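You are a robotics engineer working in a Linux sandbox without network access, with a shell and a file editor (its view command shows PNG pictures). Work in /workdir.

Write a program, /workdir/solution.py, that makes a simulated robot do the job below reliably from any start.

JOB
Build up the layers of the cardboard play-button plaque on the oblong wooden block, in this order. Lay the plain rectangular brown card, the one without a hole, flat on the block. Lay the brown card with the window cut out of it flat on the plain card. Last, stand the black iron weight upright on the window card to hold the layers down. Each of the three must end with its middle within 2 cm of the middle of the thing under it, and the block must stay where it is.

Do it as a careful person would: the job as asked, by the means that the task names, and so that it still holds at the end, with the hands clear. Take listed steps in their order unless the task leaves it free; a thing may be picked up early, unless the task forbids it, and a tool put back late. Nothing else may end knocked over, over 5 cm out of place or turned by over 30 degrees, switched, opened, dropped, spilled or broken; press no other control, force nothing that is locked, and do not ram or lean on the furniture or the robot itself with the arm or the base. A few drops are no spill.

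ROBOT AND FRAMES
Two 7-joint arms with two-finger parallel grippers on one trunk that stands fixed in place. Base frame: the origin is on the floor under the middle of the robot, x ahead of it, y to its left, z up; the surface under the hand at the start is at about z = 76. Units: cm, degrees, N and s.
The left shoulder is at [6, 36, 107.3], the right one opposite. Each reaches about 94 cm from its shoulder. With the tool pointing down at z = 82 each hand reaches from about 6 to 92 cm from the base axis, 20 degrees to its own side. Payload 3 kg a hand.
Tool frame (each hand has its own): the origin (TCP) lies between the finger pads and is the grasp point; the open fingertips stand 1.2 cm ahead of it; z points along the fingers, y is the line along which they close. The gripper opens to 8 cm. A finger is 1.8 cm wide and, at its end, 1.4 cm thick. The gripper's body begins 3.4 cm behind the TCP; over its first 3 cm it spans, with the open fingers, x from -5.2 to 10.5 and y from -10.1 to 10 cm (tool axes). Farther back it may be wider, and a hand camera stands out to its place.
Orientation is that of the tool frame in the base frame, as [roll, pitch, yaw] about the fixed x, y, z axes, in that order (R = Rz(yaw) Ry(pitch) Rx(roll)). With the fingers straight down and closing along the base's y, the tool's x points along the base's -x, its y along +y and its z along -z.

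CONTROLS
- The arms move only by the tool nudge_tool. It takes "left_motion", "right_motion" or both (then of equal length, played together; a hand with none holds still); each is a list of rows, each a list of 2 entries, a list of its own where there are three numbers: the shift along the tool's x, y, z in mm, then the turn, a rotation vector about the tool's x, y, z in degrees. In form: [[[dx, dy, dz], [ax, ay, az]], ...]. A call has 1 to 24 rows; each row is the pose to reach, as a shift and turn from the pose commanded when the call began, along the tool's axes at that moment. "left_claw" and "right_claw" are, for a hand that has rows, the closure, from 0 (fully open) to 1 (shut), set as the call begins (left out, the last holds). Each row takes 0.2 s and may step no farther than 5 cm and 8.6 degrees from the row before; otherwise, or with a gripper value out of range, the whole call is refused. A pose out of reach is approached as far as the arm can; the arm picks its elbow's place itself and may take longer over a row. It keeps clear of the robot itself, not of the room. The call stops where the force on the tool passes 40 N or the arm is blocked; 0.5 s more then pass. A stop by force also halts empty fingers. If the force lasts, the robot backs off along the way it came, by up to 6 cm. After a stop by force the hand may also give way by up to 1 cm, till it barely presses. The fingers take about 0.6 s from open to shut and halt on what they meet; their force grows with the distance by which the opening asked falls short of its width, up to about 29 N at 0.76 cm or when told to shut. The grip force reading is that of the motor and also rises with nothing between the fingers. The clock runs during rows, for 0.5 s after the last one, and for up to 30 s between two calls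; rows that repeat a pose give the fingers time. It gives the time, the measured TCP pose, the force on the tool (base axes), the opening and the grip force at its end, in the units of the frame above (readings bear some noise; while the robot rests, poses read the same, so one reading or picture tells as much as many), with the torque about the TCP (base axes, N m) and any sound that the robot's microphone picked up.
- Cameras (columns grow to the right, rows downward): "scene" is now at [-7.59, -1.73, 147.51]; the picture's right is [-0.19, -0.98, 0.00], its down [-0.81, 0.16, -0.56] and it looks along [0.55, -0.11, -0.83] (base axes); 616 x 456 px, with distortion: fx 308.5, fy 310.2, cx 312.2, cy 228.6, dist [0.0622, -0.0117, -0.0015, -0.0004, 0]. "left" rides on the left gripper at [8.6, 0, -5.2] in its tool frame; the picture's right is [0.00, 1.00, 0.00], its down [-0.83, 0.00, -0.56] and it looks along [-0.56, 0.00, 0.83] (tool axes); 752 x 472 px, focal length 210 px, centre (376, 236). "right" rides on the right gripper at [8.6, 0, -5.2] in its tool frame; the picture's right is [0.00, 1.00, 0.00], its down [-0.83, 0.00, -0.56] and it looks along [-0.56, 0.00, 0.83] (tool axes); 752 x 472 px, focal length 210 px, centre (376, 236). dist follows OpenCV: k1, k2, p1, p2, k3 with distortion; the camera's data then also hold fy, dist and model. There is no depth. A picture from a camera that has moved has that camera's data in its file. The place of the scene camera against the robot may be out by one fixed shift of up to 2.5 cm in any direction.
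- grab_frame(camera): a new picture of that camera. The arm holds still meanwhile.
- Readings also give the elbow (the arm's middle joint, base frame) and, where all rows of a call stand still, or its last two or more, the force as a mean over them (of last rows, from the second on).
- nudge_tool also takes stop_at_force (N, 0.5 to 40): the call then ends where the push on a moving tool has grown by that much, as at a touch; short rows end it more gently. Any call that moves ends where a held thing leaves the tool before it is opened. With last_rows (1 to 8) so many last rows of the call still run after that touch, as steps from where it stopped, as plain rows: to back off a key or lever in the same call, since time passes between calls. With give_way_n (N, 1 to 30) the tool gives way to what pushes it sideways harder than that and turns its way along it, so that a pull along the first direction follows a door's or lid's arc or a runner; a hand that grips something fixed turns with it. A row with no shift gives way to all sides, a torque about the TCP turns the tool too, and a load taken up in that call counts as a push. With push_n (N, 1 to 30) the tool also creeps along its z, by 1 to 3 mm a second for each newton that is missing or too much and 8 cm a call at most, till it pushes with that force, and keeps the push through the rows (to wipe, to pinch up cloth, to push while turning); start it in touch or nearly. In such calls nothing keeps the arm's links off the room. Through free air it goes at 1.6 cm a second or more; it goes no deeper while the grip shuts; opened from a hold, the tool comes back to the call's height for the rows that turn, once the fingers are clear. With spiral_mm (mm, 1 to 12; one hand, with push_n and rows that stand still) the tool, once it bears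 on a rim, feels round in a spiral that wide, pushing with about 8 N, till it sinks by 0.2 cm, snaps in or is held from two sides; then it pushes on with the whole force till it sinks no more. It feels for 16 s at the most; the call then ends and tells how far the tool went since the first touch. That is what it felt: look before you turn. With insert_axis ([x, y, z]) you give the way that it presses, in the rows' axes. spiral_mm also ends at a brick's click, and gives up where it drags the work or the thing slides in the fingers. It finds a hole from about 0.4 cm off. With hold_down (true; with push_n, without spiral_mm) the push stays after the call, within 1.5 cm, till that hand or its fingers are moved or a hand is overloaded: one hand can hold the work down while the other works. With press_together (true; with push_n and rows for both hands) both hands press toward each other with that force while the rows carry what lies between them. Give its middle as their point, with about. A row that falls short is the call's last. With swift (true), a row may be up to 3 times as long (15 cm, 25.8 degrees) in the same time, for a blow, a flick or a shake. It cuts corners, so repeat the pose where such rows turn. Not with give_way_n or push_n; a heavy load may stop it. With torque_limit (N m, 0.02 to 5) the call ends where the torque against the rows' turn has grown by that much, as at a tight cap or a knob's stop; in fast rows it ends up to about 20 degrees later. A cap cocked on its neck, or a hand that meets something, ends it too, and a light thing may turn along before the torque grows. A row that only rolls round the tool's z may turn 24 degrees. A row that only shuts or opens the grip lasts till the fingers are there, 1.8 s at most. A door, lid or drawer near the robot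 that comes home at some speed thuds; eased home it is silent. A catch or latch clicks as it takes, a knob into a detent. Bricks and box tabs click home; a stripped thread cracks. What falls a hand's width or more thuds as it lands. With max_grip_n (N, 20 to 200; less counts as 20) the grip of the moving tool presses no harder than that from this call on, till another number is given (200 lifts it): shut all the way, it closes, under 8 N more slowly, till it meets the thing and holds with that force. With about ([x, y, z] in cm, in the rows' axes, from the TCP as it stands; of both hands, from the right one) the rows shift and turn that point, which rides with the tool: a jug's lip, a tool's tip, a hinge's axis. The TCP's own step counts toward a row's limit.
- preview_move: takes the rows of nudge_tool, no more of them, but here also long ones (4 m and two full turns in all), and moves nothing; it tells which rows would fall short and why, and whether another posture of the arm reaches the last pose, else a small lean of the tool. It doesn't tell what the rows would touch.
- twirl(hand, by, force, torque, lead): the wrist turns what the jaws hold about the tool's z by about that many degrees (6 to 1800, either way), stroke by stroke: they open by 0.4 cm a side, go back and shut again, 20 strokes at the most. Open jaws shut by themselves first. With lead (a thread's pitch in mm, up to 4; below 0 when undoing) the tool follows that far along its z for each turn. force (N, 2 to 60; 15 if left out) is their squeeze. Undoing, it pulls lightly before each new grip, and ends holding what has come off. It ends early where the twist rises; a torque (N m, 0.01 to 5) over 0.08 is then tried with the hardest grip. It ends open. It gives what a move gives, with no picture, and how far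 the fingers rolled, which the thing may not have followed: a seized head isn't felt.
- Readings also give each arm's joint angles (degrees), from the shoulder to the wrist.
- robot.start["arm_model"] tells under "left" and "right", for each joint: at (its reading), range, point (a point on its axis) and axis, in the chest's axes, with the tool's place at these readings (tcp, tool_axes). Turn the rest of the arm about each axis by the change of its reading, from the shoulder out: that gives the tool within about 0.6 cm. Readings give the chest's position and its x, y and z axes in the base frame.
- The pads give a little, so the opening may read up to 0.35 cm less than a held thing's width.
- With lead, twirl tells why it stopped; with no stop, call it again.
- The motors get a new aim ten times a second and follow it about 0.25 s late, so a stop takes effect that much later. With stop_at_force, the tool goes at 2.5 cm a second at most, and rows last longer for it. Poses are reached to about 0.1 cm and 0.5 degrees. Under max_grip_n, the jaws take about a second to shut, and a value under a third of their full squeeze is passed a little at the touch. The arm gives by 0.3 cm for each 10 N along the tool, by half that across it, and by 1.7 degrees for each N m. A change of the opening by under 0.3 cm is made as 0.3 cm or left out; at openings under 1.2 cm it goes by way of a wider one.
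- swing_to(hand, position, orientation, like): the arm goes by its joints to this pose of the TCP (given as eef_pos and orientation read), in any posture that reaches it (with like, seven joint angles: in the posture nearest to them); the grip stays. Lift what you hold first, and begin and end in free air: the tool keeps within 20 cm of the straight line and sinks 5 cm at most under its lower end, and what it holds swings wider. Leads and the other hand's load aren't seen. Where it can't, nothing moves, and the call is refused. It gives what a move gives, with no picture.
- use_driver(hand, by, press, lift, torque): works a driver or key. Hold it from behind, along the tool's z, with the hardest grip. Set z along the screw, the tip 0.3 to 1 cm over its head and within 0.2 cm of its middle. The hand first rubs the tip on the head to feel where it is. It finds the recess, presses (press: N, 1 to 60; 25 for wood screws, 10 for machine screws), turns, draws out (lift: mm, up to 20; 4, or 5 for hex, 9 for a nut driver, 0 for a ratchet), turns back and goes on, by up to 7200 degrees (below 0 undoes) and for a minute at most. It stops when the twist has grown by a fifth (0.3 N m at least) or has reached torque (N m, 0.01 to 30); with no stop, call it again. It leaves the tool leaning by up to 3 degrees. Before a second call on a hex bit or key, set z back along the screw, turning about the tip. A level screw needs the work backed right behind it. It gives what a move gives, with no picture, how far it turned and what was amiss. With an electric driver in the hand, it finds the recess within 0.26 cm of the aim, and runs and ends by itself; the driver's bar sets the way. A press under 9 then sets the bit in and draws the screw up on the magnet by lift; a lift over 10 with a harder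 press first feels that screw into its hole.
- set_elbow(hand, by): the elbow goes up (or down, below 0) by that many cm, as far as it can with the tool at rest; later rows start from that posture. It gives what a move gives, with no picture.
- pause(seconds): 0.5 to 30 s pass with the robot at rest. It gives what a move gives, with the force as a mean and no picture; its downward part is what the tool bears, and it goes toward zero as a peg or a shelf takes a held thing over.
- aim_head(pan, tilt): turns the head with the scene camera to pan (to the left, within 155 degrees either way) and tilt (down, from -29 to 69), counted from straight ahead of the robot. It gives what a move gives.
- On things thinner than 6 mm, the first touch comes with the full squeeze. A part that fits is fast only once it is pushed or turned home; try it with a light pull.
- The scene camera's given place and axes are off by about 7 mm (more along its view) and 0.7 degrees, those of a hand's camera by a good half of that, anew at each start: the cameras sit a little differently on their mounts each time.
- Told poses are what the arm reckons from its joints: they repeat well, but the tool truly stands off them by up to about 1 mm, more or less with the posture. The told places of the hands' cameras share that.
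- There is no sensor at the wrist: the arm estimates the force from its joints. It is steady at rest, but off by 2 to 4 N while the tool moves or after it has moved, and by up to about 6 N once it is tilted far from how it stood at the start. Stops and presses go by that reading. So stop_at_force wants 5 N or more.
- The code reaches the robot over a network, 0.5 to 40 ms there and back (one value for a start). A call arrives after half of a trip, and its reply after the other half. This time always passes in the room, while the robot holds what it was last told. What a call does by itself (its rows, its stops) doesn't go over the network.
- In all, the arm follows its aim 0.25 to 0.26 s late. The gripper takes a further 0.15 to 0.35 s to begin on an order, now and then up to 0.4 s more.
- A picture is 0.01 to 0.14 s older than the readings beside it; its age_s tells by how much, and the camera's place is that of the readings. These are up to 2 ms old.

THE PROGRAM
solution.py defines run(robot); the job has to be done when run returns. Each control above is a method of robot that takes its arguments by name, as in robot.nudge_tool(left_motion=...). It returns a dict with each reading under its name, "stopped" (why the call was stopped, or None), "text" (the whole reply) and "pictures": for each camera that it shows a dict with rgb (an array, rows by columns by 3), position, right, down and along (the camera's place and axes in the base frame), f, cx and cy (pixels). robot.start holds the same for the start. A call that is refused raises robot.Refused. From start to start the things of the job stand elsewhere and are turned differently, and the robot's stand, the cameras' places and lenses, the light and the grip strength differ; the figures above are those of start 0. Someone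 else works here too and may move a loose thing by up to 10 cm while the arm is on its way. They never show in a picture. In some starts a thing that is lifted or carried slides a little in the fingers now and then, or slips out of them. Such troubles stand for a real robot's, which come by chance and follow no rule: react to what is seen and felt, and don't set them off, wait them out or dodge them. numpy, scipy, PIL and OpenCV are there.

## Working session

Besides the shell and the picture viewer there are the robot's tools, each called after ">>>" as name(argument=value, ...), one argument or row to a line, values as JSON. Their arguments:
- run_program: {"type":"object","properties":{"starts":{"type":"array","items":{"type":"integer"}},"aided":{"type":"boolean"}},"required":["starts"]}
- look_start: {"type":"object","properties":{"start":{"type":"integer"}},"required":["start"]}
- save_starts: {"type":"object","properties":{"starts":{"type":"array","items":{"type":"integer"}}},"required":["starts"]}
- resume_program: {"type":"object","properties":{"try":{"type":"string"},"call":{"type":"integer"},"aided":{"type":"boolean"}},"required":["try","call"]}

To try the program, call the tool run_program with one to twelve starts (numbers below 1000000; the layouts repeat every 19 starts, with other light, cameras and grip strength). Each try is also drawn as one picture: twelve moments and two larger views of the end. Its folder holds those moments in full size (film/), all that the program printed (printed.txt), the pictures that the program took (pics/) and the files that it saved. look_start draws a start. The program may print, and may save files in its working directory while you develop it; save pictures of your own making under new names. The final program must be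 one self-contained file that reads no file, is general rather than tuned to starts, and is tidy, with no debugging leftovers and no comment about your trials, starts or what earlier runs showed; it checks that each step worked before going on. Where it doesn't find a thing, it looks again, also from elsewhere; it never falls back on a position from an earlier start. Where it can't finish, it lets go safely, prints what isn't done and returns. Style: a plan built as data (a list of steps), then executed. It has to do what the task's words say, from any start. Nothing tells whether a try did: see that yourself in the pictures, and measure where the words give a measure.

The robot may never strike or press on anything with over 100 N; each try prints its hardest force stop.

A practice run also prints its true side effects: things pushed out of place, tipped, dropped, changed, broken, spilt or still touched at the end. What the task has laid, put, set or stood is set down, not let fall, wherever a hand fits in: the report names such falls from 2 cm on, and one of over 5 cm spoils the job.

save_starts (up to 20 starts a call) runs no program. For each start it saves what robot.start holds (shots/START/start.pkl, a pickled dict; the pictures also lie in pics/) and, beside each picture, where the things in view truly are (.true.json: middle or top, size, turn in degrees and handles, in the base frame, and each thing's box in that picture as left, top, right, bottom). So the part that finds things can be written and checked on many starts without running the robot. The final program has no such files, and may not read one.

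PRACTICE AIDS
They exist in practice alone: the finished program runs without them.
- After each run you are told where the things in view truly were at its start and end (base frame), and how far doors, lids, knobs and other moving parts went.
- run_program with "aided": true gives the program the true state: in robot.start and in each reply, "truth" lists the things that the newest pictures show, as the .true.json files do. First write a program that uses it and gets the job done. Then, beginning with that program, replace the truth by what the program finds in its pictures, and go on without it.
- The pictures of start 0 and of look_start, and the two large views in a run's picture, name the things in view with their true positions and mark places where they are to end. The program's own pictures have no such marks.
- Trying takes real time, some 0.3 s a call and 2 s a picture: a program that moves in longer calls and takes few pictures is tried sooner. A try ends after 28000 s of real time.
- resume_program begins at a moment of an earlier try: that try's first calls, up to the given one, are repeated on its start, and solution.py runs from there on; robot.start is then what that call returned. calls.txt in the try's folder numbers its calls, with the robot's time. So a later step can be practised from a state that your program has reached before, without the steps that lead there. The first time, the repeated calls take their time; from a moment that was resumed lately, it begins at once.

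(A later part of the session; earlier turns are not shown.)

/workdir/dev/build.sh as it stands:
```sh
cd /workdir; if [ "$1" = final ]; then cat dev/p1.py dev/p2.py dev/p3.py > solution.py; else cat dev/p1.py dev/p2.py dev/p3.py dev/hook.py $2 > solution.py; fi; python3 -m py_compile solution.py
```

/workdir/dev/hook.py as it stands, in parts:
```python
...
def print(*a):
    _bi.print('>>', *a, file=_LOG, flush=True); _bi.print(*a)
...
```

>>> run_program(
  starts=[100,101,102,103,104,105,106,107,108,109,110,111],
)

```text
start 100: the program ran to its end; ended at 106 s after 79 calls; force stops 0; side effects: none; picture: runs/017_start100/film.png
truly, at the start (base frame, cm): cardboard blank middle [49.4, 1.4, 76.1], turned -90.0 degrees; wooden plinth top [69.0, -5.0, 78.9], turned 0.0 degrees; window card middle [59.0, 20.0, 76.1], turned -90.0 degrees; top cardboard blank top [49.4, 1.4, 76.3], turned -90.0 degrees; iron weight middle [54.4, -16.5, 79.6], turned 143.0 degrees; press screw middle [80.0, -37.5, 100.0], turned to 0.0 degrees (shut 0.0, open 1800.0); wooden plinth middle [69.0, -5.0, 77.5], turned 0.0 degrees; press yoke middle [81.5, -37.5, 87.0], slid to 0.0 (shut 0.0, open 6.0); press platen middle [81.5, -37.5, 84.4], slid to -0.0 (shut 0.0, open 1.4); glue brush middle [95.1, -13.5, 84.8], turned 60.0 degrees; glue brush pot middle [93.5, -12.5, 80.2], turned -90.0 degrees; glue jar lid middle [92.5, -3.5, 81.7], turned -80.0 degrees; glue jar middle [92.5, -3.5, 79.0], turned -80.0 degrees; press-out ring middle [73.8, 11.0, 77.5], turned -90.0 degrees; board clip middle [81.5, 51.4, 77.6], turned to -0.0 degrees (shut 0.0, open 28.0); hot-melt stick middle [105.1, -20.2, 85.1], slid to 0.0 (shut 0.0, open 6.4)
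truly, at the end (base frame, cm): cardboard blank middle [69.2, -5.0, 79.1], turned -90.0 degrees; wooden plinth top [69.0, -5.0, 78.9], turned 0.0 degrees; window card middle [69.3, -5.0, 79.4], turned -89.0 degrees; top cardboard blank top [69.2, -5.0, 79.2], turned -90.0 degrees; iron weight middle [69.2, -5.0, 83.1], turned 142.0 degrees; press screw middle [80.0, -37.5, 100.0], turned to 0.0 degrees (shut 0.0, open 1800.0)
truly, parts that move: press screw turns from 0 (shut) to 1800 (open) degrees: 0 at the start, 0 to 0 on the way, 0 at the end; press yoke slides from 0 (shut) to 60 (open) mm: 0 at the start, 0 to 0 on the way, 0 at the end; press platen slides from 0 (shut) to 14 (open) mm: -0 at the start, -0 to -0 on the way, -0 at the end; board clip turns from 0 (shut) to 28 (open) degrees: -0 at the start, -0 to -0 on the way, -0 at the end; hot-melt stick slides from 0 (shut) to 64 (open) mm: 0 at the start, 0 to 0 on the way, 0 at the end
step: lay the plain card on the block
step: lay the window card on the plain card
step: stand the weight on the window card
done: all three layers are in place

start 101: the program ran to its end; ended at 104 s after 79 calls; force stops 0; side effects: none; picture: runs/017_start101/film.png
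truly, at the start (base frame, cm): cardboard blank middle [36.2, 14.8, 76.1], turned -90.0 degrees; wooden plinth top [59.0, -5.0, 78.9], turned 0.0 degrees; window card middle [49.0, 20.0, 76.1], turned -90.0 degrees; top cardboard blank top [36.2, 14.8, 76.3], turned -90.0 degrees; iron weight middle [41.3, -14.1, 79.6], turned 87.0 degrees; press screw middle [70.0, -37.5, 100.0], turned to 0.0 degrees (shut 0.0, open 1800.0); wooden plinth middle [59.0, -5.0, 77.5], turned 0.0 degrees; press yoke middle [71.5, -37.5, 87.0], slid to 0.0 (shut 0.0, open 6.0); press platen middle [71.5, -37.5, 84.4], slid to -0.0 (shut 0.0, open 1.4); glue brush middle [85.1, -13.5, 84.8], turned 60.0 degrees; glue brush pot middle [83.5, -12.5, 80.2], turned -90.0 degrees; glue jar lid middle [82.5, -3.5, 81.7], turned -80.0 degrees; press-out ring middle [63.8, 11.0, 77.5], turned -90.0 degrees; glue jar middle [82.5, -3.5, 79.0], turned -80.0 degrees; hot-melt stick middle [95.1, -20.2, 85.1], slid to 0.0 (shut 0.0, open 6.4); board clip middle [71.5, 51.4, 77.6], turned to -0.0 degrees (shut 0.0, open 28.0)
truly, at the end (base frame, cm): cardboard blank middle [59.1, -5.1, 79.1], turned -91.0 degrees; wooden plinth top [59.0, -5.0, 78.9], turned 0.0 degrees; window card middle [59.0, -5.1, 79.4], turned -91.0 degrees; top cardboard blank top [59.1, -5.1, 79.2], turned -91.0 degrees; iron weight middle [59.1, -5.1, 83.1], turned 88.0 degrees; press screw middle [70.0, -37.5, 100.0], turned to 0.0 degrees (shut 0.0, open 1800.0); press yoke middle [71.5, -37.5, 87.0], slid to 0.0 (shut 0.0, open 6.0); press platen middle [71.5, -37.5, 84.4], slid to -0.0 (shut 0.0, open 1.4)
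truly, parts that move: press screw turns from 0 (shut) to 1800 (open) degrees: 0 at the start, 0 to 0 on the way, 0 at the end; press yoke slides from 0 (shut) to 60 (open) mm: 0 at the start, 0 to 0 on the way, 0 at the end; press platen slides from 0 (shut) to 14 (open) mm: -0 at the start, -0 to -0 on the way, -0 at the end; hot-melt stick slides from 0 (shut) to 64 (open) mm: 0 at the start, 0 to 0 on the way, 0 at the end; board clip turns from 0 (shut) to 28 (open) degrees: -0 at the start, -0 to -0 on the way, -0 at the end; glue gun trigger turns from 0 (shut) to 16 (open) degrees: -0 at the start, -0 to -0 on the way, -0 at the end
step: lay the plain card on the block
step: lay the window card on the plain card
step: stand the weight on the window card
done: all three layers are in place

start 102: the program ran to its end; ended at 148 s after 117 calls; force stops 0; side effects: none; picture: runs/017_start102/film.png
truly, at the start (base frame, cm): cardboard blank middle [46.5, -15.9, 76.1], turned -90.0 degrees; wooden plinth top [64.0, -10.0, 78.9], turned 0.0 degrees; window card middle [54.0, 15.0, 76.1], turned -90.0 degrees; top cardboard blank top [46.5, -15.9, 76.3], turned -90.0 degrees; iron weight middle [52.5, -33.7, 79.6], turned -38.0 degrees; press screw middle [75.0, -42.5, 100.0], turned to 0.0 degrees (shut 0.0, open 1800.0); wooden plinth middle [64.0, -10.0, 77.5], turned 0.0 degrees; press yoke middle [76.5, -42.5, 87.0], slid to 0.0 (shut 0.0, open 6.0); press platen middle [76.5, -42.5, 84.4], slid to -0.0 (shut 0.0, open 1.4); press-out ring middle [68.8, 6.0, 77.5], turned -90.0 degrees; glue brush middle [90.1, -18.5, 84.8], turned 60.0 degrees; glue brush pot middle [88.5, -17.5, 80.2], turned -90.0 degrees; glue jar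 lid middle [87.5, -8.5, 81.7], turned -80.0 degrees; glue jar middle [87.5, -8.5, 79.0], turned -80.0 degrees
truly, at the end (base frame, cm): cardboard blank middle [64.2, -9.9, 79.1], turned -90.0 degrees; wooden plinth top [64.0, -10.0, 78.9], turned 0.0 degrees; window card middle [64.1, -9.9, 79.4], turned -88.0 degrees; top cardboard blank top [64.2, -9.9, 79.2], turned -90.0 degrees; iron weight middle [64.3, -10.0, 83.1], turned -38.0 degrees; press screw middle [75.0, -42.5, 100.0], turned to 0.0 degrees (shut 0.0, open 1800.0); press yoke middle [76.5, -42.5, 87.0], slid to 0.0 (shut 0.0, open 6.0)
truly, parts that move: press screw turns from 0 (shut) to 1800 (open) degrees: 0 at the start, 0 to 0 on the way, 0 at the end; press yoke slides from 0 (shut) to 60 (open) mm: 0 at the start, 0 to 0 on the way, 0 at the end; press platen slides from 0 (shut) to 14 (open) mm: -0 at the start, -0 to -0 on the way, -0 at the end; board clip turns from 0 (shut) to 28 (open) degrees: -0 at the start, -0 to -0 on the way, -0 at the end
step: lay the plain card on the block
step: lay the window card on the plain card
trouble: the window card slipped out of the fingers
step: lay the window card on the plain card
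step: stand the weight on the window card
trouble: the iron weight slipped out of the fingers
step: stand the weight on the window card
done: all three layers are in place

start 103: the program ran to its end; ended at 166 s after 125 calls; force stops 0; side effects: none; picture: runs/017_start103/film.png
truly, at the start (base frame, cm): cardboard blank middle [41.3, -16.9, 76.1], turned -90.0 degrees; wooden plinth top [59.0, -10.0, 78.9], turned 0.0 degrees; window card middle [49.0, 15.0, 76.1], turned -90.0 degrees; top cardboard blank top [41.3, -16.9, 76.3], turned -90.0 degrees; iron weight middle [37.8, -29.1, 79.6], turned 4.0 degrees; press-out ring middle [63.8, 6.0, 77.5], turned -90.0 degrees; press screw middle [70.0, -42.5, 100.0], turned to 0.0 degrees (shut 0.0, open 1800.0); wooden plinth middle [59.0, -10.0, 77.5], turned 0.0 degrees; press yoke middle [71.5, -42.5, 87.0], slid to 0.0 (shut 0.0, open 6.0); press platen middle [71.5, -42.5, 84.4], slid to -0.0 (shut 0.0, open 1.4); glue jar lid middle [82.5, -8.5, 81.7], turned -80.0 degrees; glue jar middle [82.5, -8.5, 79.0], turned -80.0 degrees; clipboard middle [81.0, 36.5, 76.8], turned 44.0 degrees; glue brush middle [85.1, -18.5, 84.8], turned 60.0 degrees; board clip middle [71.5, 46.4, 77.6], turned to -0.0 degrees (shut 0.0, open 28.0)
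truly, at the end (base frame, cm): cardboard blank middle [59.1, -9.9, 79.1], turned -89.0 degrees; wooden plinth top [59.0, -10.0, 78.9], turned 0.0 degrees; window card middle [59.2, -9.8, 79.4], turned -89.0 degrees; top cardboard blank top [59.1, -9.9, 79.2], turned -89.0 degrees; iron weight middle [59.3, -9.9, 83.1], turned 3.0 degrees; press screw middle [70.0, -42.5, 100.0], turned to 0.0 degrees (shut 0.0, open 1800.0); press yoke middle [71.5, -42.5, 87.0], slid to 0.0 (shut 0.0, open 6.0); press platen middle [71.5, -42.5, 84.4], slid to -0.0 (shut 0.0, open 1.4)
truly, parts that move: press screw turns from 0 (shut) to 1800 (open) degrees: 0 at the start, 0 to 0 on the way, 0 at the end; press yoke slides from 0 (shut) to 60 (open) mm: 0 at the start, 0 to 0 on the way, 0 at the end; press platen slides from 0 (shut) to 14 (open) mm: -0 at the start, -0 to -0 on the way, -0 at the end; board clip turns from 0 (shut) to 28 (open) degrees: -0 at the start, -0 to -0 on the way, -0 at the end; glue gun trigger turns from 0 (shut) to 16 (open) degrees: -0 at the start, -0 to -0 on the way, -0 at the end
step: lay the plain card on the block
step: lay the plain card on the block
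step: lay the window card on the plain card
the window card has been moved
step: lay the window card on the plain card
trouble: the window card slipped out of the fingers
step: lay the window card on the plain card
step: stand the weight on the window card
done: all three layers are in place

start 104: the program ran to its end; ended at 106 s after 86 calls; force stops 0; side effects: none; picture: runs/017_start104/film.png
truly, at the start (base frame, cm): cardboard blank middle [44.4, -4.7, 76.1], turned -90.0 degrees; wooden plinth top [59.0, -15.0, 78.9], turned 0.0 degrees; window card middle [49.0, 10.0, 76.1], turned -90.0 degrees; top cardboard blank top [44.4, -4.7, 76.3], turned -90.0 degrees; iron weight middle [45.2, -29.7, 79.6], turned 141.0 degrees; wooden plinth middle [59.0, -15.0, 77.5], turned 0.0 degrees; press-out ring middle [63.8, 1.0, 77.5], turned -90.0 degrees; press yoke middle [71.5, -47.5, 87.0], slid to 0.0 (shut 0.0, open 6.0); press platen middle [71.5, -47.5, 84.4], slid to -0.0 (shut 0.0, open 1.4); board clip middle [71.5, 41.4, 77.6], turned to -0.0 degrees (shut 0.0, open 28.0); clipboard middle [81.0, 31.5, 76.8], turned 44.0 degrees; glue brush middle [85.1, -23.4, 84.8], turned 60.0 degrees; glue brush pot middle [83.5, -22.5, 80.2], turned -90.0 degrees; glue jar lid middle [82.5, -13.5, 81.7], turned -80.0 degrees; glue jar middle [82.5, -13.5, 79.0], turned -80.0 degrees
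truly, at the end (base frame, cm): cardboard blank middle [59.0, -14.9, 79.1], turned -90.0 degrees; wooden plinth top [59.0, -15.0, 78.9], turned 0.0 degrees; window card middle [59.1, -14.9, 79.4], turned -90.0 degrees; top cardboard blank top [59.0, -15.0, 79.2], turned -90.0 degrees; iron weight middle [59.2, -14.8, 83.1], turned 141.0 degrees; press screw middle [70.0, -47.5, 100.0], turned to 0.0 degrees (shut 0.0, open 1800.0); press yoke middle [71.5, -47.5, 87.0], slid to 0.0 (shut 0.0, open 6.0); press platen middle [71.5, -47.5, 84.4], slid to -0.0 (shut 0.0, open 1.4)
truly, parts that move: press yoke slides from 0 (shut) to 60 (open) mm: 0 at the start, 0 to 0 on the way, 0 at the end; press platen slides from 0 (shut) to 14 (open) mm: -0 at the start, -0 to -0 on the way, -0 at the end; board clip turns from 0 (shut) to 28 (open) degrees: -0 at the start, -0 to -0 on the way, -0 at the end; press screw turns from 0 (shut) to 1800 (open) degrees: 0 at the start, 0 to 0 on the way, 0 at the end; glue gun trigger turns from 0 (shut) to 16 (open) degrees: -0 at the start, -0 to -0 on the way, -0 at the end
step: lay the plain card on the block
the plain card has been moved
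step: lay the plain card on the block
step: lay the window card on the plain card
step: stand the weight on the window card
done: all three layers are in place

start 105: the program ran to its end; ended at 113 s after 88 calls; force stops 0; side effects: none; picture: runs/017_start105/film.png
truly, at the start (base frame, cm): cardboard blank middle [42.1, 6.3, 76.1], turned -90.0 degrees; wooden plinth top [64.0, -15.0, 78.9], turned 0.0 degrees; window card middle [54.0, 10.0, 76.1], turned -90.0 degrees; top cardboard blank top [42.1, 6.3, 76.3], turned -90.0 degrees; iron weight middle [51.2, -35.5, 79.6], turned -134.0 degrees; press screw middle [75.0, -47.5, 100.0], turned to 0.0 degrees (shut 0.0, open 1800.0); press yoke middle [76.5, -47.5, 87.0], slid to 0.0 (shut 0.0, open 6.0); press-out ring middle [68.8, 1.0, 77.5], turned -90.0 degrees; wooden plinth middle [64.0, -15.0, 77.5], turned 0.0 degrees; press platen middle [76.5, -47.5, 84.4], slid to -0.0 (shut 0.0, open 1.4); glue brush middle [90.1, -23.4, 84.8], turned 60.0 degrees; glue jar lid middle [87.5, -13.5, 81.7], turned -80.0 degrees; glue brush pot middle [88.5, -22.5, 80.2], turned -90.0 degrees; glue jar middle [87.5, -13.5, 79.0], turned -80.0 degrees; board clip middle [76.5, 41.4, 77.6], turned to -0.0 degrees (shut 0.0, open 28.0); hot-melt stick middle [100.1, -30.2, 85.1], slid to 0.0 (shut 0.0, open 6.4)
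truly, at the end (base frame, cm): cardboard blank middle [64.1, -14.9, 79.1], turned -90.0 degrees; wooden plinth top [64.0, -15.0, 78.9], turned 0.0 degrees; window card middle [64.2, -15.0, 79.4], turned -90.0 degrees; top cardboard blank top [64.1, -14.9, 79.2], turned -90.0 degrees; iron weight middle [64.2, -15.1, 83.1], turned -133.0 degrees; press screw middle [75.0, -47.5, 100.0], turned to 0.0 degrees (shut 0.0, open 1800.0); press yoke middle [76.5, -47.5, 87.0], slid to 0.0 (shut 0.0, open 6.0)
truly, parts that move: press screw turns from 0 (shut) to 1800 (open) degrees: 0 at the start, 0 to 0 on the way, 0 at the end; press yoke slides from 0 (shut) to 60 (open) mm: 0 at the start, 0 to 0 on the way, 0 at the end; press platen slides from 0 (shut) to 14 (open) mm: -0 at the start, -0 to -0 on the way, -0 at the end; board clip turns from 0 (shut) to 28 (open) degrees: -0 at the start, -0 to -0 on the way, -0 at the end; hot-melt stick slides from 0 (shut) to 64 (open) mm: 0 at the start, 0 to 0 on the way, 0 at the end; glue gun trigger turns from 0 (shut) to 16 (open) degrees: -0 at the start, -0 to -0 on the way, -0 at the end
step: lay the plain card on the block
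the plain card has been moved
step: lay the plain card on the block
step: lay the window card on the plain card
step: stand the weight on the window card
done: all three layers are in place

start 106: the program ran to its end; ended at 109 s after 89 calls; force stops 0; side effects: none; picture: runs/017_start106/film.png
truly, at the start (base frame, cm): cardboard blank middle [32.8, 24.2, 76.1], turned -90.0 degrees; wooden plinth top [54.0, 0.0, 78.9], turned 0.0 degrees; window card middle [44.0, 25.0, 76.1], turned -90.0 degrees; top cardboard blank top [32.8, 24.2, 76.3], turned -90.0 degrees; iron weight middle [46.8, -24.5, 79.6], turned -137.0 degrees; press screw middle [65.0, -32.5, 100.0], turned to 0.0 degrees (shut 0.0, open 1800.0); press yoke middle [66.5, -32.5, 87.0], slid to 0.0 (shut 0.0, open 6.0); press platen middle [66.5, -32.5, 84.4], slid to -0.0 (shut 0.0, open 1.4); glue brush middle [80.1, -8.5, 84.8], turned 60.0 degrees; glue brush pot middle [78.5, -7.5, 80.2], turned -90.0 degrees; glue jar lid middle [77.5, 1.5, 81.7], turned -80.0 degrees; wooden plinth middle [54.0, 0.0, 77.5], turned 0.0 degrees; hot-melt stick middle [90.1, -15.2, 85.1], slid to 0.0 (shut 0.0, open 6.4); glue gun switch middle [90.1, -10.6, 85.4], slid to 0.0 (shut 0.0, open 0.7); glue jar middle [77.5, 1.5, 79.0], turned -80.0 degrees; hot glue gun middle [90.0, -10.0, 80.6], turned 90.0 degrees
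truly, at the end (base frame, cm): cardboard blank middle [54.1, 0.0, 79.1], turned -91.0 degrees; wooden plinth top [54.0, 0.0, 78.9], turned 0.0 degrees; window card middle [54.1, 0.0, 79.4], turned -90.0 degrees; top cardboard blank top [54.1, 0.0, 79.2], turned -91.0 degrees; iron weight middle [54.1, 0.0, 83.1], turned -136.0 degrees; press screw middle [65.0, -32.5, 100.0], turned to 0.0 degrees (shut 0.0, open 1800.0); press yoke middle [66.5, -32.5, 87.0], slid to 0.0 (shut 0.0, open 6.0); press platen middle [66.5, -32.5, 84.4], slid to -0.0 (shut 0.0, open 1.4); board clip middle [66.5, 56.4, 77.6], turned to -0.0 degrees (shut 0.0, open 28.0)
truly, parts that move: press screw turns from 0 (shut) to 1800 (open) degrees: 0 at the start, 0 to 0 on the way, 0 at the end; press yoke slides from 0 (shut) to 60 (open) mm: 0 at the start, 0 to 0 on the way, 0 at the end; press platen slides from 0 (shut) to 14 (open) mm: -0 at the start, -0 to -0 on the way, -0 at the end; hot-melt stick slides from 0 (shut) to 64 (open) mm: 0 at the start, 0 to 0 on the way, 0 at the end; glue gun switch slides from 0 (shut) to 7 (open) mm: 0 at the start, 0 to 0 on the way, 0 at the end; board clip turns from 0 (shut) to 28 (open) degrees: -0 at the start, -0 to -0 on the way, -0 at the end; glue gun trigger turns from 0 (shut) to 16 (open) degrees: -0 at the start, -0 to -0 on the way, -0 at the end
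step: lay the plain card on the block
the plain card has been moved
step: lay the plain card on the block
step: lay the window card on the plain card
step: stand the weight on the window card
done: all three layers are in place

start 107: the program ran to its end; ended at 105 s after 79 calls; force stops 0; side effects: none; picture: runs/017_start107/film.png
truly, at the start (base frame, cm): cardboard blank middle [47.0, 23.7, 76.1], turned -90.0 degrees; wooden plinth top [69.0, -5.0, 78.9], turned 0.0 degrees; window card middle [59.0, 20.0, 76.1], turned -90.0 degrees; top cardboard blank top [47.0, 23.7, 76.3], turned -90.0 degrees; iron weight middle [57.6, -9.9, 79.6], turned -95.0 degrees; wooden plinth middle [69.0, -5.0, 77.5], turned 0.0 degrees; press screw middle [80.0, -37.5, 100.0], turned to 0.0 degrees (shut 0.0, open 1800.0); press-out ring middle [73.8, 11.0, 77.5], turned -90.0 degrees; press yoke middle [81.5, -37.5, 87.0], slid to 0.0 (shut 0.0, open 6.0); press platen middle [81.5, -37.5, 84.4], slid to -0.0 (shut 0.0, open 1.4); glue jar lid middle [92.5, -3.5, 81.7], turned -80.0 degrees; glue brush middle [95.1, -13.5, 84.8], turned 60.0 degrees; glue brush pot middle [93.5, -12.5, 80.2], turned -90.0 degrees; glue jar middle [92.5, -3.5, 79.0], turned -80.0 degrees; board clip middle [81.5, 51.4, 77.6], turned to -0.0 degrees (shut 0.0, open 28.0)
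truly, at the end (base frame, cm): cardboard blank middle [69.6, -4.7, 79.1], turned -90.0 degrees; wooden plinth top [69.0, -5.0, 78.9], turned 0.0 degrees; window card middle [69.5, -4.7, 79.4], turned -91.0 degrees; top cardboard blank top [69.6, -4.8, 79.2], turned -90.0 degrees; iron weight middle [69.9, -4.7, 83.1], turned -96.0 degrees; press screw middle [80.0, -37.5, 100.0], turned to 0.0 degrees (shut 0.0, open 1800.0)
truly, parts that move: press screw turns from 0 (shut) to 1800 (open) degrees: 0 at the start, 0 to 0 on the way, 0 at the end; press yoke slides from 0 (shut) to 60 (open) mm: 0 at the start, 0 to 0 on the way, 0 at the end; press platen slides from 0 (shut) to 14 (open) mm: -0 at the start, -0 to -0 on the way, -0 at the end; board clip turns from 0 (shut) to 28 (open) degrees: -0 at the start, -0 to -0 on the way, -0 at the end; glue gun trigger turns from 0 (shut) to 16 (open) degrees: -0 at the start, -0 to -0 on the way, -0 at the end; hot-melt stick slides from 0 (shut) to 64 (open) mm: 0 at the start, 0 to 0 on the way, 0 at the end
step: lay the plain card on the block
step: lay the window card on the plain card
step: stand the weight on the window card
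done: all three layers are in place

start 108: the program ran to its end; ended at 117 s after 99 calls; force stops 0; side effects: none; picture: runs/017_start108/film.png
truly, at the start (base frame, cm): cardboard blank middle [42.9, 0.9, 76.1], turned -90.0 degrees; wooden plinth top [64.0, -10.0, 78.9], turned 0.0 degrees; window card middle [54.0, 15.0, 76.1], turned -90.0 degrees; top cardboard blank top [42.9, 0.9, 76.3], turned -90.0 degrees; iron weight middle [39.9, -11.9, 79.6], turned 115.0 degrees; wooden plinth middle [64.0, -10.0, 77.5], turned 0.0 degrees; press screw middle [75.0, -42.5, 100.0], turned to 0.0 degrees (shut 0.0, open 1800.0); press-out ring middle [68.8, 6.0, 77.5], turned -90.0 degrees; press yoke middle [76.5, -42.5, 87.0], slid to 0.0 (shut 0.0, open 6.0); press platen middle [76.5, -42.5, 84.4], slid to -0.0 (shut 0.0, open 1.4); glue jar lid middle [87.5, -8.5, 81.7], turned -80.0 degrees; glue brush middle [90.1, -18.4, 84.8], turned 60.0 degrees; glue brush pot middle [88.5, -17.5, 80.2], turned -90.0 degrees; glue jar middle [87.5, -8.5, 79.0], turned -80.0 degrees; board clip middle [76.5, 46.4, 77.6], turned to -0.0 degrees (shut 0.0, open 28.0)
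truly, at the end (base frame, cm): cardboard blank middle [64.0, -9.7, 79.1], turned -90.0 degrees; wooden plinth top [64.0, -10.0, 78.9], turned 0.0 degrees; window card middle [63.9, -9.7, 79.4], turned -90.0 degrees; top cardboard blank top [64.0, -9.7, 79.2], turned -90.0 degrees; iron weight middle [64.0, -9.8, 83.1], turned 113.0 degrees; press screw middle [75.0, -42.5, 100.0], turned to 0.0 degrees (shut 0.0, open 1800.0)
truly, parts that move: press screw turns from 0 (shut) to 1800 (open) degrees: 0 at the start, 0 to 0 on the way, 0 at the end; press yoke slides from 0 (shut) to 60 (open) mm: 0 at the start, 0 to 0 on the way, 0 at the end; press platen slides from 0 (shut) to 14 (open) mm: -0 at the start, -0 to -0 on the way, -0 at the end; board clip turns from 0 (shut) to 28 (open) degrees: -0 at the start, -0 to -0 on the way, -0 at the end
step: lay the plain card on the block
step: lay the plain card on the block
step: lay the window card on the plain card
step: stand the weight on the window card
the iron weight has been moved
step: stand the weight on the window card
done: all three layers are in place

start 109: the program ran to its end; ended at 106 s after 81 calls; force stops 0; side effects: none; picture: runs/017_start109/film.png
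truly, at the start (base frame, cm): cardboard blank middle [51.5, 11.9, 76.1], turned -90.0 degrees; wooden plinth top [69.0, -5.0, 78.9], turned 0.0 degrees; window card middle [59.0, 20.0, 76.1], turned -90.0 degrees; top cardboard blank top [51.5, 11.9, 76.3], turned -90.0 degrees; iron weight middle [59.6, -25.9, 79.6], turned 118.0 degrees; press screw middle [80.0, -37.5, 100.0], turned to 0.0 degrees (shut 0.0, open 1800.0); wooden plinth middle [69.0, -5.0, 77.5], turned 0.0 degrees; press yoke middle [81.5, -37.5, 87.0], slid to 0.0 (shut 0.0, open 6.0); press platen middle [81.5, -37.5, 84.4], slid to -0.0 (shut 0.0, open 1.4); glue brush middle [95.1, -13.4, 84.8], turned 60.0 degrees; glue brush pot middle [93.5, -12.5, 80.2], turned -90.0 degrees; glue jar lid middle [92.5, -3.5, 81.7], turned -80.0 degrees; press-out ring middle [73.8, 11.0, 77.5], turned -90.0 degrees; glue jar middle [92.5, -3.5, 79.0], turned -80.0 degrees
truly, at the end (base frame, cm): cardboard blank middle [69.0, -5.1, 79.1], turned -90.0 degrees; wooden plinth top [69.0, -5.0, 78.9], turned 0.0 degrees; window card middle [68.9, -5.2, 79.4], turned -89.0 degrees; top cardboard blank top [69.0, -5.1, 79.2], turned -90.0 degrees; iron weight middle [69.2, -5.0, 83.1], turned 118.0 degrees; press screw middle [80.0, -37.5, 100.0], turned to 0.0 degrees (shut 0.0, open 1800.0)
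truly, parts that move: press screw turns from 0 (shut) to 1800 (open) degrees: 0 at the start, 0 to 0 on the way, 0 at the end; press yoke slides from 0 (shut) to 60 (open) mm: 0 at the start, 0 to 0 on the way, 0 at the end; press platen slides from 0 (shut) to 14 (open) mm: -0 at the start, -0 to -0 on the way, -0 at the end; hot-melt stick slides from 0 (shut) to 64 (open) mm: 0 at the start, 0 to 0 on the way, 0 at the end; board clip turns from 0 (shut) to 28 (open) degrees: -0 at the start, -0 to -0 on the way, -0 at the end
step: lay the plain card on the block
step: lay the window card on the plain card
step: stand the weight on the window card
done: all three layers are in place

start 110: the program ran to its end; ended at 137 s after 107 calls; force stops 1, the hardest at 40 N; side effects: none; picture: runs/017_start110/film.png
truly, at the start (base frame, cm): cardboard blank middle [37.9, -7.5, 76.1], turned -90.0 degrees; wooden plinth top [54.0, -5.0, 78.9], turned 0.0 degrees; window card middle [44.0, 20.0, 76.1], turned -90.0 degrees; top cardboard blank top [37.9, -7.5, 76.3], turned -90.0 degrees; iron weight middle [52.0, -27.2, 79.6], turned 139.0 degrees; press screw middle [65.0, -37.5, 100.0], turned to 0.0 degrees (shut 0.0, open 1800.0); press yoke middle [66.5, -37.5, 87.0], slid to 0.0 (shut 0.0, open 6.0); press platen middle [66.5, -37.5, 84.4], slid to -0.0 (shut 0.0, open 1.4); press-out ring middle [58.8, 11.0, 77.5], turned -90.0 degrees; wooden plinth middle [54.0, -5.0, 77.5], turned 0.0 degrees; glue brush middle [80.1, -13.5, 84.8], turned 60.0 degrees; glue brush pot middle [78.5, -12.5, 80.2], turned -90.0 degrees; glue jar lid middle [77.5, -3.5, 81.7], turned -80.0 degrees; hot-melt stick middle [90.1, -20.2, 85.1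], slid to 0.0 (shut 0.0, open 6.4); glue jar middle [77.5, -3.5, 79.0], turned -80.0 degrees; hot glue gun middle [90.0, -15.0, 80.6], turned 90.0 degrees
truly, at the end (base frame, cm): cardboard blank middle [54.5, -5.1, 79.1], turned -90.0 degrees; wooden plinth top [54.0, -5.0, 78.9], turned 0.0 degrees; window card middle [54.7, -5.1, 79.4], turned -90.0 degrees; top cardboard blank top [54.5, -5.1, 79.2], turned -90.0 degrees; iron weight middle [54.6, -5.2, 83.1], turned 133.0 degrees; press screw middle [65.0, -37.5, 100.0], turned to 0.0 degrees (shut 0.0, open 1800.0); press yoke middle [66.5, -37.5, 87.0], slid to 0.0 (shut 0.0, open 6.0); press platen middle [66.5, -37.5, 84.4], slid to -0.0 (shut 0.0, open 1.4); board clip middle [66.5, 51.4, 77.6], turned to -0.0 degrees (shut 0.0, open 28.0)
truly, parts that move: press screw turns from 0 (shut) to 1800 (open) degrees: 0 at the start, 0 to 0 on the way, 0 at the end; press yoke slides from 0 (shut) to 60 (open) mm: 0 at the start, 0 to 0 on the way, 0 at the end; press platen slides from 0 (shut) to 14 (open) mm: -0 at the start, -0 to -0 on the way, -0 at the end; hot-melt stick slides from 0 (shut) to 64 (open) mm: 0 at the start, 0 to 0 on the way, 0 at the end; board clip turns from 0 (shut) to 28 (open) degrees: -0 at the start, -0 to -0 on the way, -0 at the end; glue gun trigger turns from 0 (shut) to 16 (open) degrees: -0 at the start, -0 to -0 on the way, -0 at the end
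step: lay the plain card on the block
the plain card has been moved
step: lay the plain card on the block
step: lay the window card on the plain card
step: stand the weight on the window card
trouble: the iron weight has sunk in the fingers
step: stand the weight on the window card
done: all three layers are in place

start 111: the program ran to its end; ended at 165 s after 124 calls; force stops 0; side effects: none; picture: runs/017_start111/film.png
truly, at the start (base frame, cm): cardboard blank middle [57.5, -16.2, 76.1], turned -90.0 degrees; wooden plinth top [64.0, -5.0, 78.9], turned 0.0 degrees; window card middle [54.0, 20.0, 76.1], turned -90.0 degrees; top cardboard blank top [57.5, -16.2, 76.3], turned -90.0 degrees; iron weight middle [59.6, -28.5, 79.6], turned 143.0 degrees; press screw middle [75.0, -37.5, 100.0], turned to 0.0 degrees (shut 0.0, open 1800.0); press yoke middle [76.5, -37.5, 87.0], slid to 0.0 (shut 0.0, open 6.0); press platen middle [76.5, -37.5, 84.4], slid to -0.0 (shut 0.0, open 1.4); press-out ring middle [68.8, 11.0, 77.5], turned -90.0 degrees; wooden plinth middle [64.0, -5.0, 77.5], turned 0.0 degrees; glue brush middle [90.1, -13.5, 84.8], turned 60.0 degrees; glue brush pot middle [88.5, -12.5, 80.2], turned -90.0 degrees; glue jar lid middle [87.5, -3.5, 81.7], turned -80.0 degrees; glue jar middle [87.5, -3.5, 79.0], turned -80.0 degrees; board clip middle [76.5, 51.4, 77.6], turned to -0.0 degrees (shut 0.0, open 28.0)
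truly, at the end (base frame, cm): cardboard blank middle [64.4, -5.3, 79.1], turned -90.0 degrees; wooden plinth top [64.0, -5.0, 78.9], turned 0.0 degrees; window card middle [64.4, -5.4, 79.4], turned -90.0 degrees; top cardboard blank top [64.4, -5.3, 79.2], turned -90.0 degrees; iron weight middle [64.5, -5.4, 83.1], turned 139.0 degrees; press screw middle [75.0, -37.5, 100.0], turned to 0.0 degrees (shut 0.0, open 1800.0)
truly, parts that move: press screw turns from 0 (shut) to 1800 (open) degrees: 0 at the start, 0 to 0 on the way, 0 at the end; press yoke slides from 0 (shut) to 60 (open) mm: 0 at the start, 0 to 0 on the way, 0 at the end; press platen slides from 0 (shut) to 14 (open) mm: -0 at the start, -0 to -0 on the way, -0 at the end; board clip turns from 0 (shut) to 28 (open) degrees: -0 at the start, -0 to -0 on the way, -0 at the end; hot-melt stick slides from 0 (shut) to 64 (open) mm: 0 at the start, 0 to 0 on the way, 0 at the end; glue gun switch slides from 0 (shut) to 7 (open) mm: 0 at the start, 0 to 0 on the way, 0 at the end; glue gun trigger turns from 0 (shut) to 16 (open) degrees: -0 at the start, -0 to -0 on the way, -0 at the end
step: lay the plain card on the block
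step: lay the plain card on the block
trouble: the plain card slipped out of the fingers
step: lay the window card on the plain card
step: stand the weight on the window card
trouble: the iron weight has sunk in the fingers
step: stand the weight on the window card
done: all three layers are in place
```

```bash
cd /workdir && ls runs/017_start110 runs/017_start110/pics | head -80; cut -c1-230 runs/017_start110/calls.txt | tail -50
```

```text
runs/017_start110:
calls.txt
film
film.png
pics
printed.txt
solution.py

runs/017_start110/pics:
000_left.json
000_left.png
000_right.json
000_right.png
000_scene.json
000_scene.png
003_left.json
003_left.png
004_right.json
004_right.png
006_scene.json
006_scene.png
010_right.json
010_right.png
014_right.json
014_right.png
016_right.json
016_right.png
019_right.json
019_right.png
022_right.json
022_right.png
025_right.json
025_right.png
027_right.json
027_right.png
029_right.json
029_right.png
038_right.json
038_right.png
043_right.json
043_right.png
049_left.json
049_left.png
051_left.json
051_left.png
054_left.json
054_left.png
056_left.json
056_left.png
067_left.json
067_left.png
072_left.json
072_left.png
078_right.json
078_right.png
081_right.json
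081_right.png
083_right.json
083_right.png
090_right.json
090_right.png
098_right.json
098_right.png
101_left.json
101_left.png
102_right.json
102_right.png
104_scene.json
104_scene.png
108_right.json
108_right.png
111_right.json
111_right.png
113_right.json
113_right.png
116_right.json
116_right.png
119_right.json
119_right.png
121_right.json
58 74.6 s nudge_tool
59 75.7 s nudge_tool
60 75.7 s grab_frame
61 77.0 s nudge_tool
62 80.1 s nudge_tool
63 80.1 s preview_move
64 82.5 s nudge_tool
65 82.5 s grab_frame
66 86.1 s nudge_tool
67 86.1 s grab_frame
68 88.0 s nudge_tool
69 88.0 s grab_frame
70 91.1 s nudge_tool
71 91.9 s nudge_tool
72 94.6 s nudge_tool
73 95.9 s nudge_tool
74 96.8 s nudge_tool
75 96.9 s grab_frame
76 101.1 s nudge_tool
77 102.1 s nudge_tool
78 104.6 s nudge_tool
79 105.7 s nudge_tool
80 107.0 s nudge_tool
81 107.0 s grab_frame
82 109.2 s nudge_tool
83 111.1 s nudge_tool
84 111.1 s grab_frame
85 111.1 s grab_frame
86 112.4 s aim_head
87 112.4 s grab_frame
88 114.7 s nudge_tool
89 114.7 s preview_move
90 116.6 s nudge_tool
91 116.6 s grab_frame
92 120.2 s nudge_tool
93 120.2 s grab_frame
94 122.0 s nudge_tool
95 122.0 s grab_frame
96 124.9 s nudge_tool
97 125.9 s nudge_tool
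98 126.0 s grab_frame
99 127.4 s nudge_tool
100 127.4 s grab_frame
101 128.4 s nudge_tool
102 128.4 s grab_frame
103 130.8 s nudge_tool
104 133.2 s nudge_tool
105 134.3 s nudge_tool
106 134.3 s grab_frame
107 137.3 s nudge_tool
```

View /workdir/runs/017_start110/film.png

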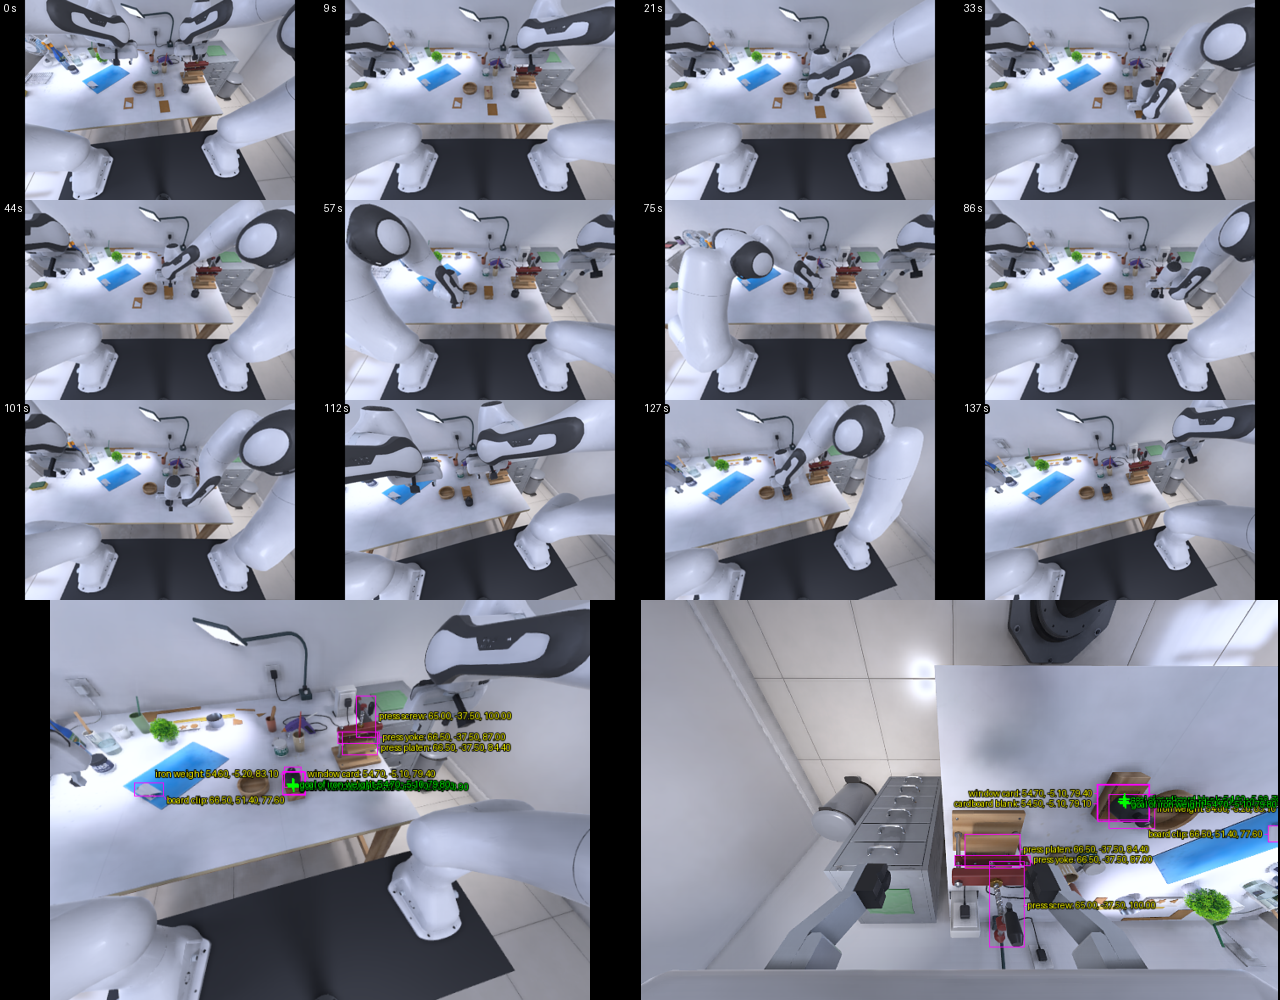

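```bash
cd /workdir && cp solution.py dev/final_a.py && cat dev/hook.py && sh dev/build.sh dev
```

```text
# ---- development only: log every call
import json as _json, builtins as _bi
_LOG = open('log.txt', 'w'); _RAW = open('raw.jsonl', 'w')
_N = {'wooden plinth': 'B', 'cardboard blank': 'P', 'window card': 'W', 'iron weight': 'G'}
def print(*a):
    _bi.print('>>', *a, file=_LOG, flush=True); _bi.print(*a)
class _Spy:
    def __init__(s, r): s.r = r; s.start = r.start; s.Refused = r.Refused; s.n = 0; s.tr = {}
    def __getattr__(s, name):
        def call(**kw):
            s.n += 1
            rep = getattr(s.r, name)(**kw)
            h = kw.get('camera') or ('left' if 'left_motion' in kw else 'right')
            tr = {_N[t['name']]: t['centre'] + [t['yaw'], t['tilt']] for t in rep.get('truth') or [] if t['name'] in _N and 'centre' in t}
            new = {k: v for k, v in tr.items() if s.tr.get(k) != v}; s.tr.update(tr)
            _bi.print(_json.dumps({'n': s.n, 'name': name, 'h': h, 'tr': s.tr, 'fresh': list(tr), **{k: v for k, v in rep.items() if k not in ('pictures', 'truth', 'text')}}, default=str), file=_RAW, flush=True)
            if name == 'preview_move':
                if 'fall short' in rep['text']: _bi.print(s.n, 'preview', rep['text'][:110], file=_LOG, flush=True)
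            elif h != 'scene' and h + '_eef_pos' in rep:
                o = rep[h + '_orientation']
                _bi.print(s.n, name[:4], h[0], 't%.0f' % rep['clock'], *rep[h + '_eef_pos'], 'yaw%.1f' % wrap(o[2] - 180), 'Fz', rep[h + '_contact_force'][2], 'gap', rep[h + '_finger_gap'], rep[h + '_gripper_force'],
                          (rep['stopped'] or '')[-75:] if 'as much as' not in (rep['stopped'] or '') else 'TOUCH', *[l for l in rep['text'].split('\n') if 'sound' in l or 'heard' in l], new or '', file=_LOG, flush=True)
            return rep
        return call
_run, _near, _agree = run, find_near, agree
def _fmt(p): return p and '%.2f %.2f %.1f yaw %.1f s %.2f' % (p.x, p.y, p.z, p.yaw, p.score) + (' slope %.0f/%.0f' % (p.slope, p.downhill) if p.slope else '')
def _logged(f):
    def g(view, thing, *a, **k):
        p = f(view, thing, *a, **k); _bi.print('     ', f.__name__, thing.name, _fmt(p) if isinstance(p, Place) else p, file=_LOG, flush=True); return p
    return g
find_held, find_leaning, shows_under = map(_logged, (find_held, find_leaning, shows_under))
def find_near(view, thing, *a, **k):
    p = _near(view, thing, *a, **k); _bi.print('      see', thing.name, _fmt(p), file=_LOG, flush=True); return p
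def agree(views, thing):
    p = _agree(views, thing); _bi.print('      agree', thing.name, _fmt(p), file=_LOG, flush=True); return p
def run(robot):
    _json.dump({k: v for k, v in robot.start.items() if k not in ('pictures', 'truth', 'text')}, open('start.json', 'w'))
    _run(_Spy(robot))
```

>>> run_program(
  starts=[110],
  aided=true,
)

```text
start 110: the program ran to its end; ended at 145 s after 117 calls; force stops 0; side effects: none; picture: runs/018_start110/film.png
truly, at the start (base frame, cm): cardboard blank middle [37.9, -7.5, 76.1], turned -90.0 degrees; wooden plinth top [54.0, -5.0, 78.9], turned 0.0 degrees; window card middle [44.0, 20.0, 76.1], turned -90.0 degrees; top cardboard blank top [37.9, -7.5, 76.3], turned -90.0 degrees; iron weight middle [52.0, -27.2, 79.6], turned 139.0 degrees; press screw middle [65.0, -37.5, 100.0], turned to 0.0 degrees (shut 0.0, open 1800.0); press yoke middle [66.5, -37.5, 87.0], slid to 0.0 (shut 0.0, open 6.0); press platen middle [66.5, -37.5, 84.4], slid to -0.0 (shut 0.0, open 1.4); press-out ring middle [58.8, 11.0, 77.5], turned -90.0 degrees; wooden plinth middle [54.0, -5.0, 77.5], turned 0.0 degrees; glue brush middle [80.1, -13.5, 84.8], turned 60.0 degrees; glue brush pot middle [78.5, -12.5, 80.2], turned -90.0 degrees; glue jar lid middle [77.5, -3.5, 81.7], turned -80.0 degrees; hot-melt stick middle [90.1, -20.2, 85.1], slid to 0.0 (shut 0.0, open 6.4); glue jar middle [77.5, -3.5, 79.0], turned -80.0 degrees; hot glue gun middle [90.0, -15.0, 80.6], turned 90.0 degrees
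truly, at the end (base frame, cm): cardboard blank middle [54.2, -5.0, 79.1], turned -90.0 degrees; wooden plinth top [54.0, -5.0, 78.9], turned 0.0 degrees; window card middle [54.3, -4.9, 79.4], turned -90.0 degrees; top cardboard blank top [54.2, -5.0, 79.2], turned -90.0 degrees; iron weight middle [54.2, -5.0, 83.1], turned 139.0 degrees; press screw middle [65.0, -37.5, 100.0], turned to 0.0 degrees (shut 0.0, open 1800.0); press yoke middle [66.5, -37.5, 87.0], slid to 0.0 (shut 0.0, open 6.0); press platen middle [66.5, -37.5, 84.4], slid to -0.0 (shut 0.0, open 1.4); board clip middle [66.5, 51.4, 77.6], turned to -0.0 degrees (shut 0.0, open 28.0)
truly, parts that move: press screw turns from 0 (shut) to 1800 (open) degrees: 0 at the start, 0 to 0 on the way, 0 at the end; press yoke slides from 0 (shut) to 60 (open) mm: 0 at the start, 0 to 0 on the way, 0 at the end; press platen slides from 0 (shut) to 14 (open) mm: -0 at the start, -0 to -0 on the way, -0 at the end; hot-melt stick slides from 0 (shut) to 64 (open) mm: 0 at the start, 0 to 0 on the way, 0 at the end; board clip turns from 0 (shut) to 28 (open) degrees: -0 at the start, -0 to -0 on the way, -0 at the end
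step: lay the plain card on the block
step: lay the window card on the plain card
trouble: the window card slipped out of the fingers
step: lay the window card on the plain card
the window card has been moved
step: lay the window card on the plain card
step: stand the weight on the window card
done: all three layers are in place
```

```bash
cd /workdir && cat > solution.py <<'E'
def run(robot):
    s = robot.start
    print(s.get('stopped'))
    print(s['text'][:900])
E
cut -c1-60 runs/017_start110/calls.txt | head -58 | paste - - -
```

```text
1 1.2 s nudge_tool	2 2.3 s nudge_tool	3 2.3 s grab_frame
4 2.4 s grab_frame	5 3.5 s aim_head	6 3.5 s grab_frame
7 9.3 s nudge_tool	8 12.2 s nudge_tool	9 12.2 s grab_frame
10 12.5 s preview_move	11 14.8 s nudge_tool	12 14.8 s grab_frame
13 19.2 s nudge_tool	14 19.2 s grab_frame	15 20.7 s nudge_tool
16 20.7 s grab_frame	17 21.0 s preview_move	18 22.1 s nudge_tool
19 22.1 s grab_frame	20 26.5 s nudge_tool	21 26.5 s grab_frame
22 28.5 s nudge_tool	23 28.5 s grab_frame	24 30.5 s nudge_tool
25 30.6 s grab_frame	26 33.1 s nudge_tool	27 33.8 s nudge_tool
28 35.1 s nudge_tool	29 35.9 s nudge_tool	30 36.8 s nudge_tool
31 39.0 s nudge_tool	32 39.0 s grab_frame	33 41.0 s nudge_tool
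34 42.9 s nudge_tool	35 44.1 s nudge_tool	36 44.1 s grab_frame
37 45.8 s nudge_tool	38 48.5 s nudge_tool	39 48.6 s preview_move
40 51.1 s nudge_tool	41 51.1 s grab_frame	42 55.5 s nudge_tool
43 55.5 s grab_frame	44 57.5 s nudge_tool	45 57.5 s grab_frame
46 59.6 s nudge_tool	47 59.6 s grab_frame	48 62.4 s nudge_tool
49 63.1 s nudge_tool	50 65.8 s nudge_tool	51 66.5 s nudge_tool
52 67.4 s nudge_tool	53 68.2 s nudge_tool	54 68.9 s nudge_tool
55 70.6 s nudge_tool	56 70.6 s grab_frame	57 72.7 s nudge_tool
58 74.6 s nudge_tool		
```

>>> resume_program(
  try="runs/017_start110",
  call=77,
)

```text
start 110: the program ran to its end; ended at 102 s after 0 calls; force stops 1, the hardest at 40 N; side effects: weight is still touched; picture: runs/019_start110/film.png
truly, at the start (base frame, cm): cardboard blank middle [37.9, -7.5, 76.1], turned -90.0 degrees; wooden plinth top [54.0, -5.0, 78.9], turned 0.0 degrees; window card middle [44.0, 20.0, 76.1], turned -90.0 degrees; top cardboard blank top [37.9, -7.5, 76.3], turned -90.0 degrees; iron weight middle [52.0, -27.2, 79.6], turned 139.0 degrees; press screw middle [65.0, -37.5, 100.0], turned to 0.0 degrees (shut 0.0, open 1800.0); press yoke middle [66.5, -37.5, 87.0], slid to 0.0 (shut 0.0, open 6.0); press platen middle [66.5, -37.5, 84.4], slid to -0.0 (shut 0.0, open 1.4); press-out ring middle [58.8, 11.0, 77.5], turned -90.0 degrees; wooden plinth middle [54.0, -5.0, 77.5], turned 0.0 degrees; glue brush middle [80.1, -13.5, 84.8], turned 60.0 degrees; glue brush pot middle [78.5, -12.5, 80.2], turned -90.0 degrees; glue jar lid middle [77.5, -3.5, 81.7], turned -80.0 degrees; hot-melt stick middle [90.1, -20.2, 85.1], slid to 0.0 (shut 0.0, open 6.4); glue jar middle [77.5, -3.5, 79.0], turned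 -80.0 degrees; hot glue gun middle [90.0, -15.0, 80.6], turned 90.0 degrees
truly, at the end (base frame, cm): cardboard blank middle [54.5, -5.1, 79.1], turned -90.0 degrees; wooden plinth top [54.0, -5.0, 78.9], turned 0.0 degrees; window card middle [54.7, -5.1, 79.4], turned -90.0 degrees; top cardboard blank top [54.5, -5.1, 79.3], turned -90.0 degrees; iron weight middle [43.7, -5.2, 79.6], turned 133.0 degrees; wooden plinth middle [54.0, -5.0, 77.5], turned 0.0 degrees; press-out ring middle [58.8, 11.0, 77.5], turned -90.0 degrees; glue jar lid middle [77.5, -3.5, 81.7], turned -80.0 degrees; glue jar middle [77.5, -3.5, 79.0], turned -80.0 degrees; glue brush pot middle [78.5, -12.5, 80.2], turned -90.0 degrees; glue brush middle [80.1, -13.5, 84.8], turned 60.0 degrees; press platen middle [66.5, -37.5, 84.4], slid to -0.0 (shut 0.0, open 1.4); press yoke middle [66.5, -37.5, 87.0], slid to 0.0 (shut 0.0, open 6.0); press screw middle [65.0, -37.5, 100.0], turned to 0.0 degrees (shut 0.0, open 1800.0); board clip middle [66.5, 51.4, 77.6], turned to -0.0 degrees (shut 0.0, open 28.0); eraser middle [86.5, -1.5, 76.6], turned -20.0 degrees
truly, parts that move: press screw turns from 0 (shut) to 1800 (open) degrees: 0 at the start, 0 to 0 on the way, 0 at the end; press yoke slides from 0 (shut) to 60 (open) mm: 0 at the start, 0 to 0 on the way, 0 at the end; press platen slides from 0 (shut) to 14 (open) mm: -0 at the start, -0 to -0 on the way, -0 at the end; hot-melt stick slides from 0 (shut) to 64 (open) mm: 0 at the start, 0 to 0 on the way, 0 at the end; board clip turns from 0 (shut) to 28 (open) degrees: -0 at the start, -0 to -0 on the way, -0 at the end; glue gun trigger turns from 0 (shut) to 16 (open) degrees: -0 at the start, -0 to -0 on the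 way, -0 at the end
stopped in row 2 (right hand): the force on the tool changed by as much as was asked; the commanded pose now lies on the row's line, as far along as the tool got
clock: 102.1
left_eef_pos: [37.98, 45.99, 109.98]
left_orientation: [179.8, -0.3, 180.0]
left_contact_force: [-2.0, -1.6, 0.0]
left_ft_torque: [-0.04, -0.14, 0.08]
left_finger_gap: 7.96
left_gripper_force: 0.0
left_joint angles: [7.4, -43.1, -21.1, 150.6, -15.3, 71.4, -3.3]
left_elbow: [-9.38, 41.0, 135.61]
right_eef_pos: [42.57, -5.2, 83.02]
right_orientation: [179.8, 20.1, -179.9]
right_contact_force: [-1.4, 0.6, -9.8]
right_ft_torque: [0.0, 0.04, -0.05]
right_finger_gap: 3.12
right_gripper_force: 35.3
right_joint angles: [35.3, 15.1, 0.2, 143.3, -67.0, 12.3, 100.1]
right_elbow: [19.18, -26.6, 135.69]
right joints allow a turn about the tool's z of: [20.0, -310.0]
chest position: [0.01, -0.01, 107.29]
chest axes: [[1.0, 0.0, -0.0001], [0.0, 1.0, 0.0001], [0.0001, -0.0001, 1.0]]
head pan, tilt: [-0.1, 52.1]
stops so far: 1, the hardest at 40 N
stopped in row 2 (right hand): the force on
```

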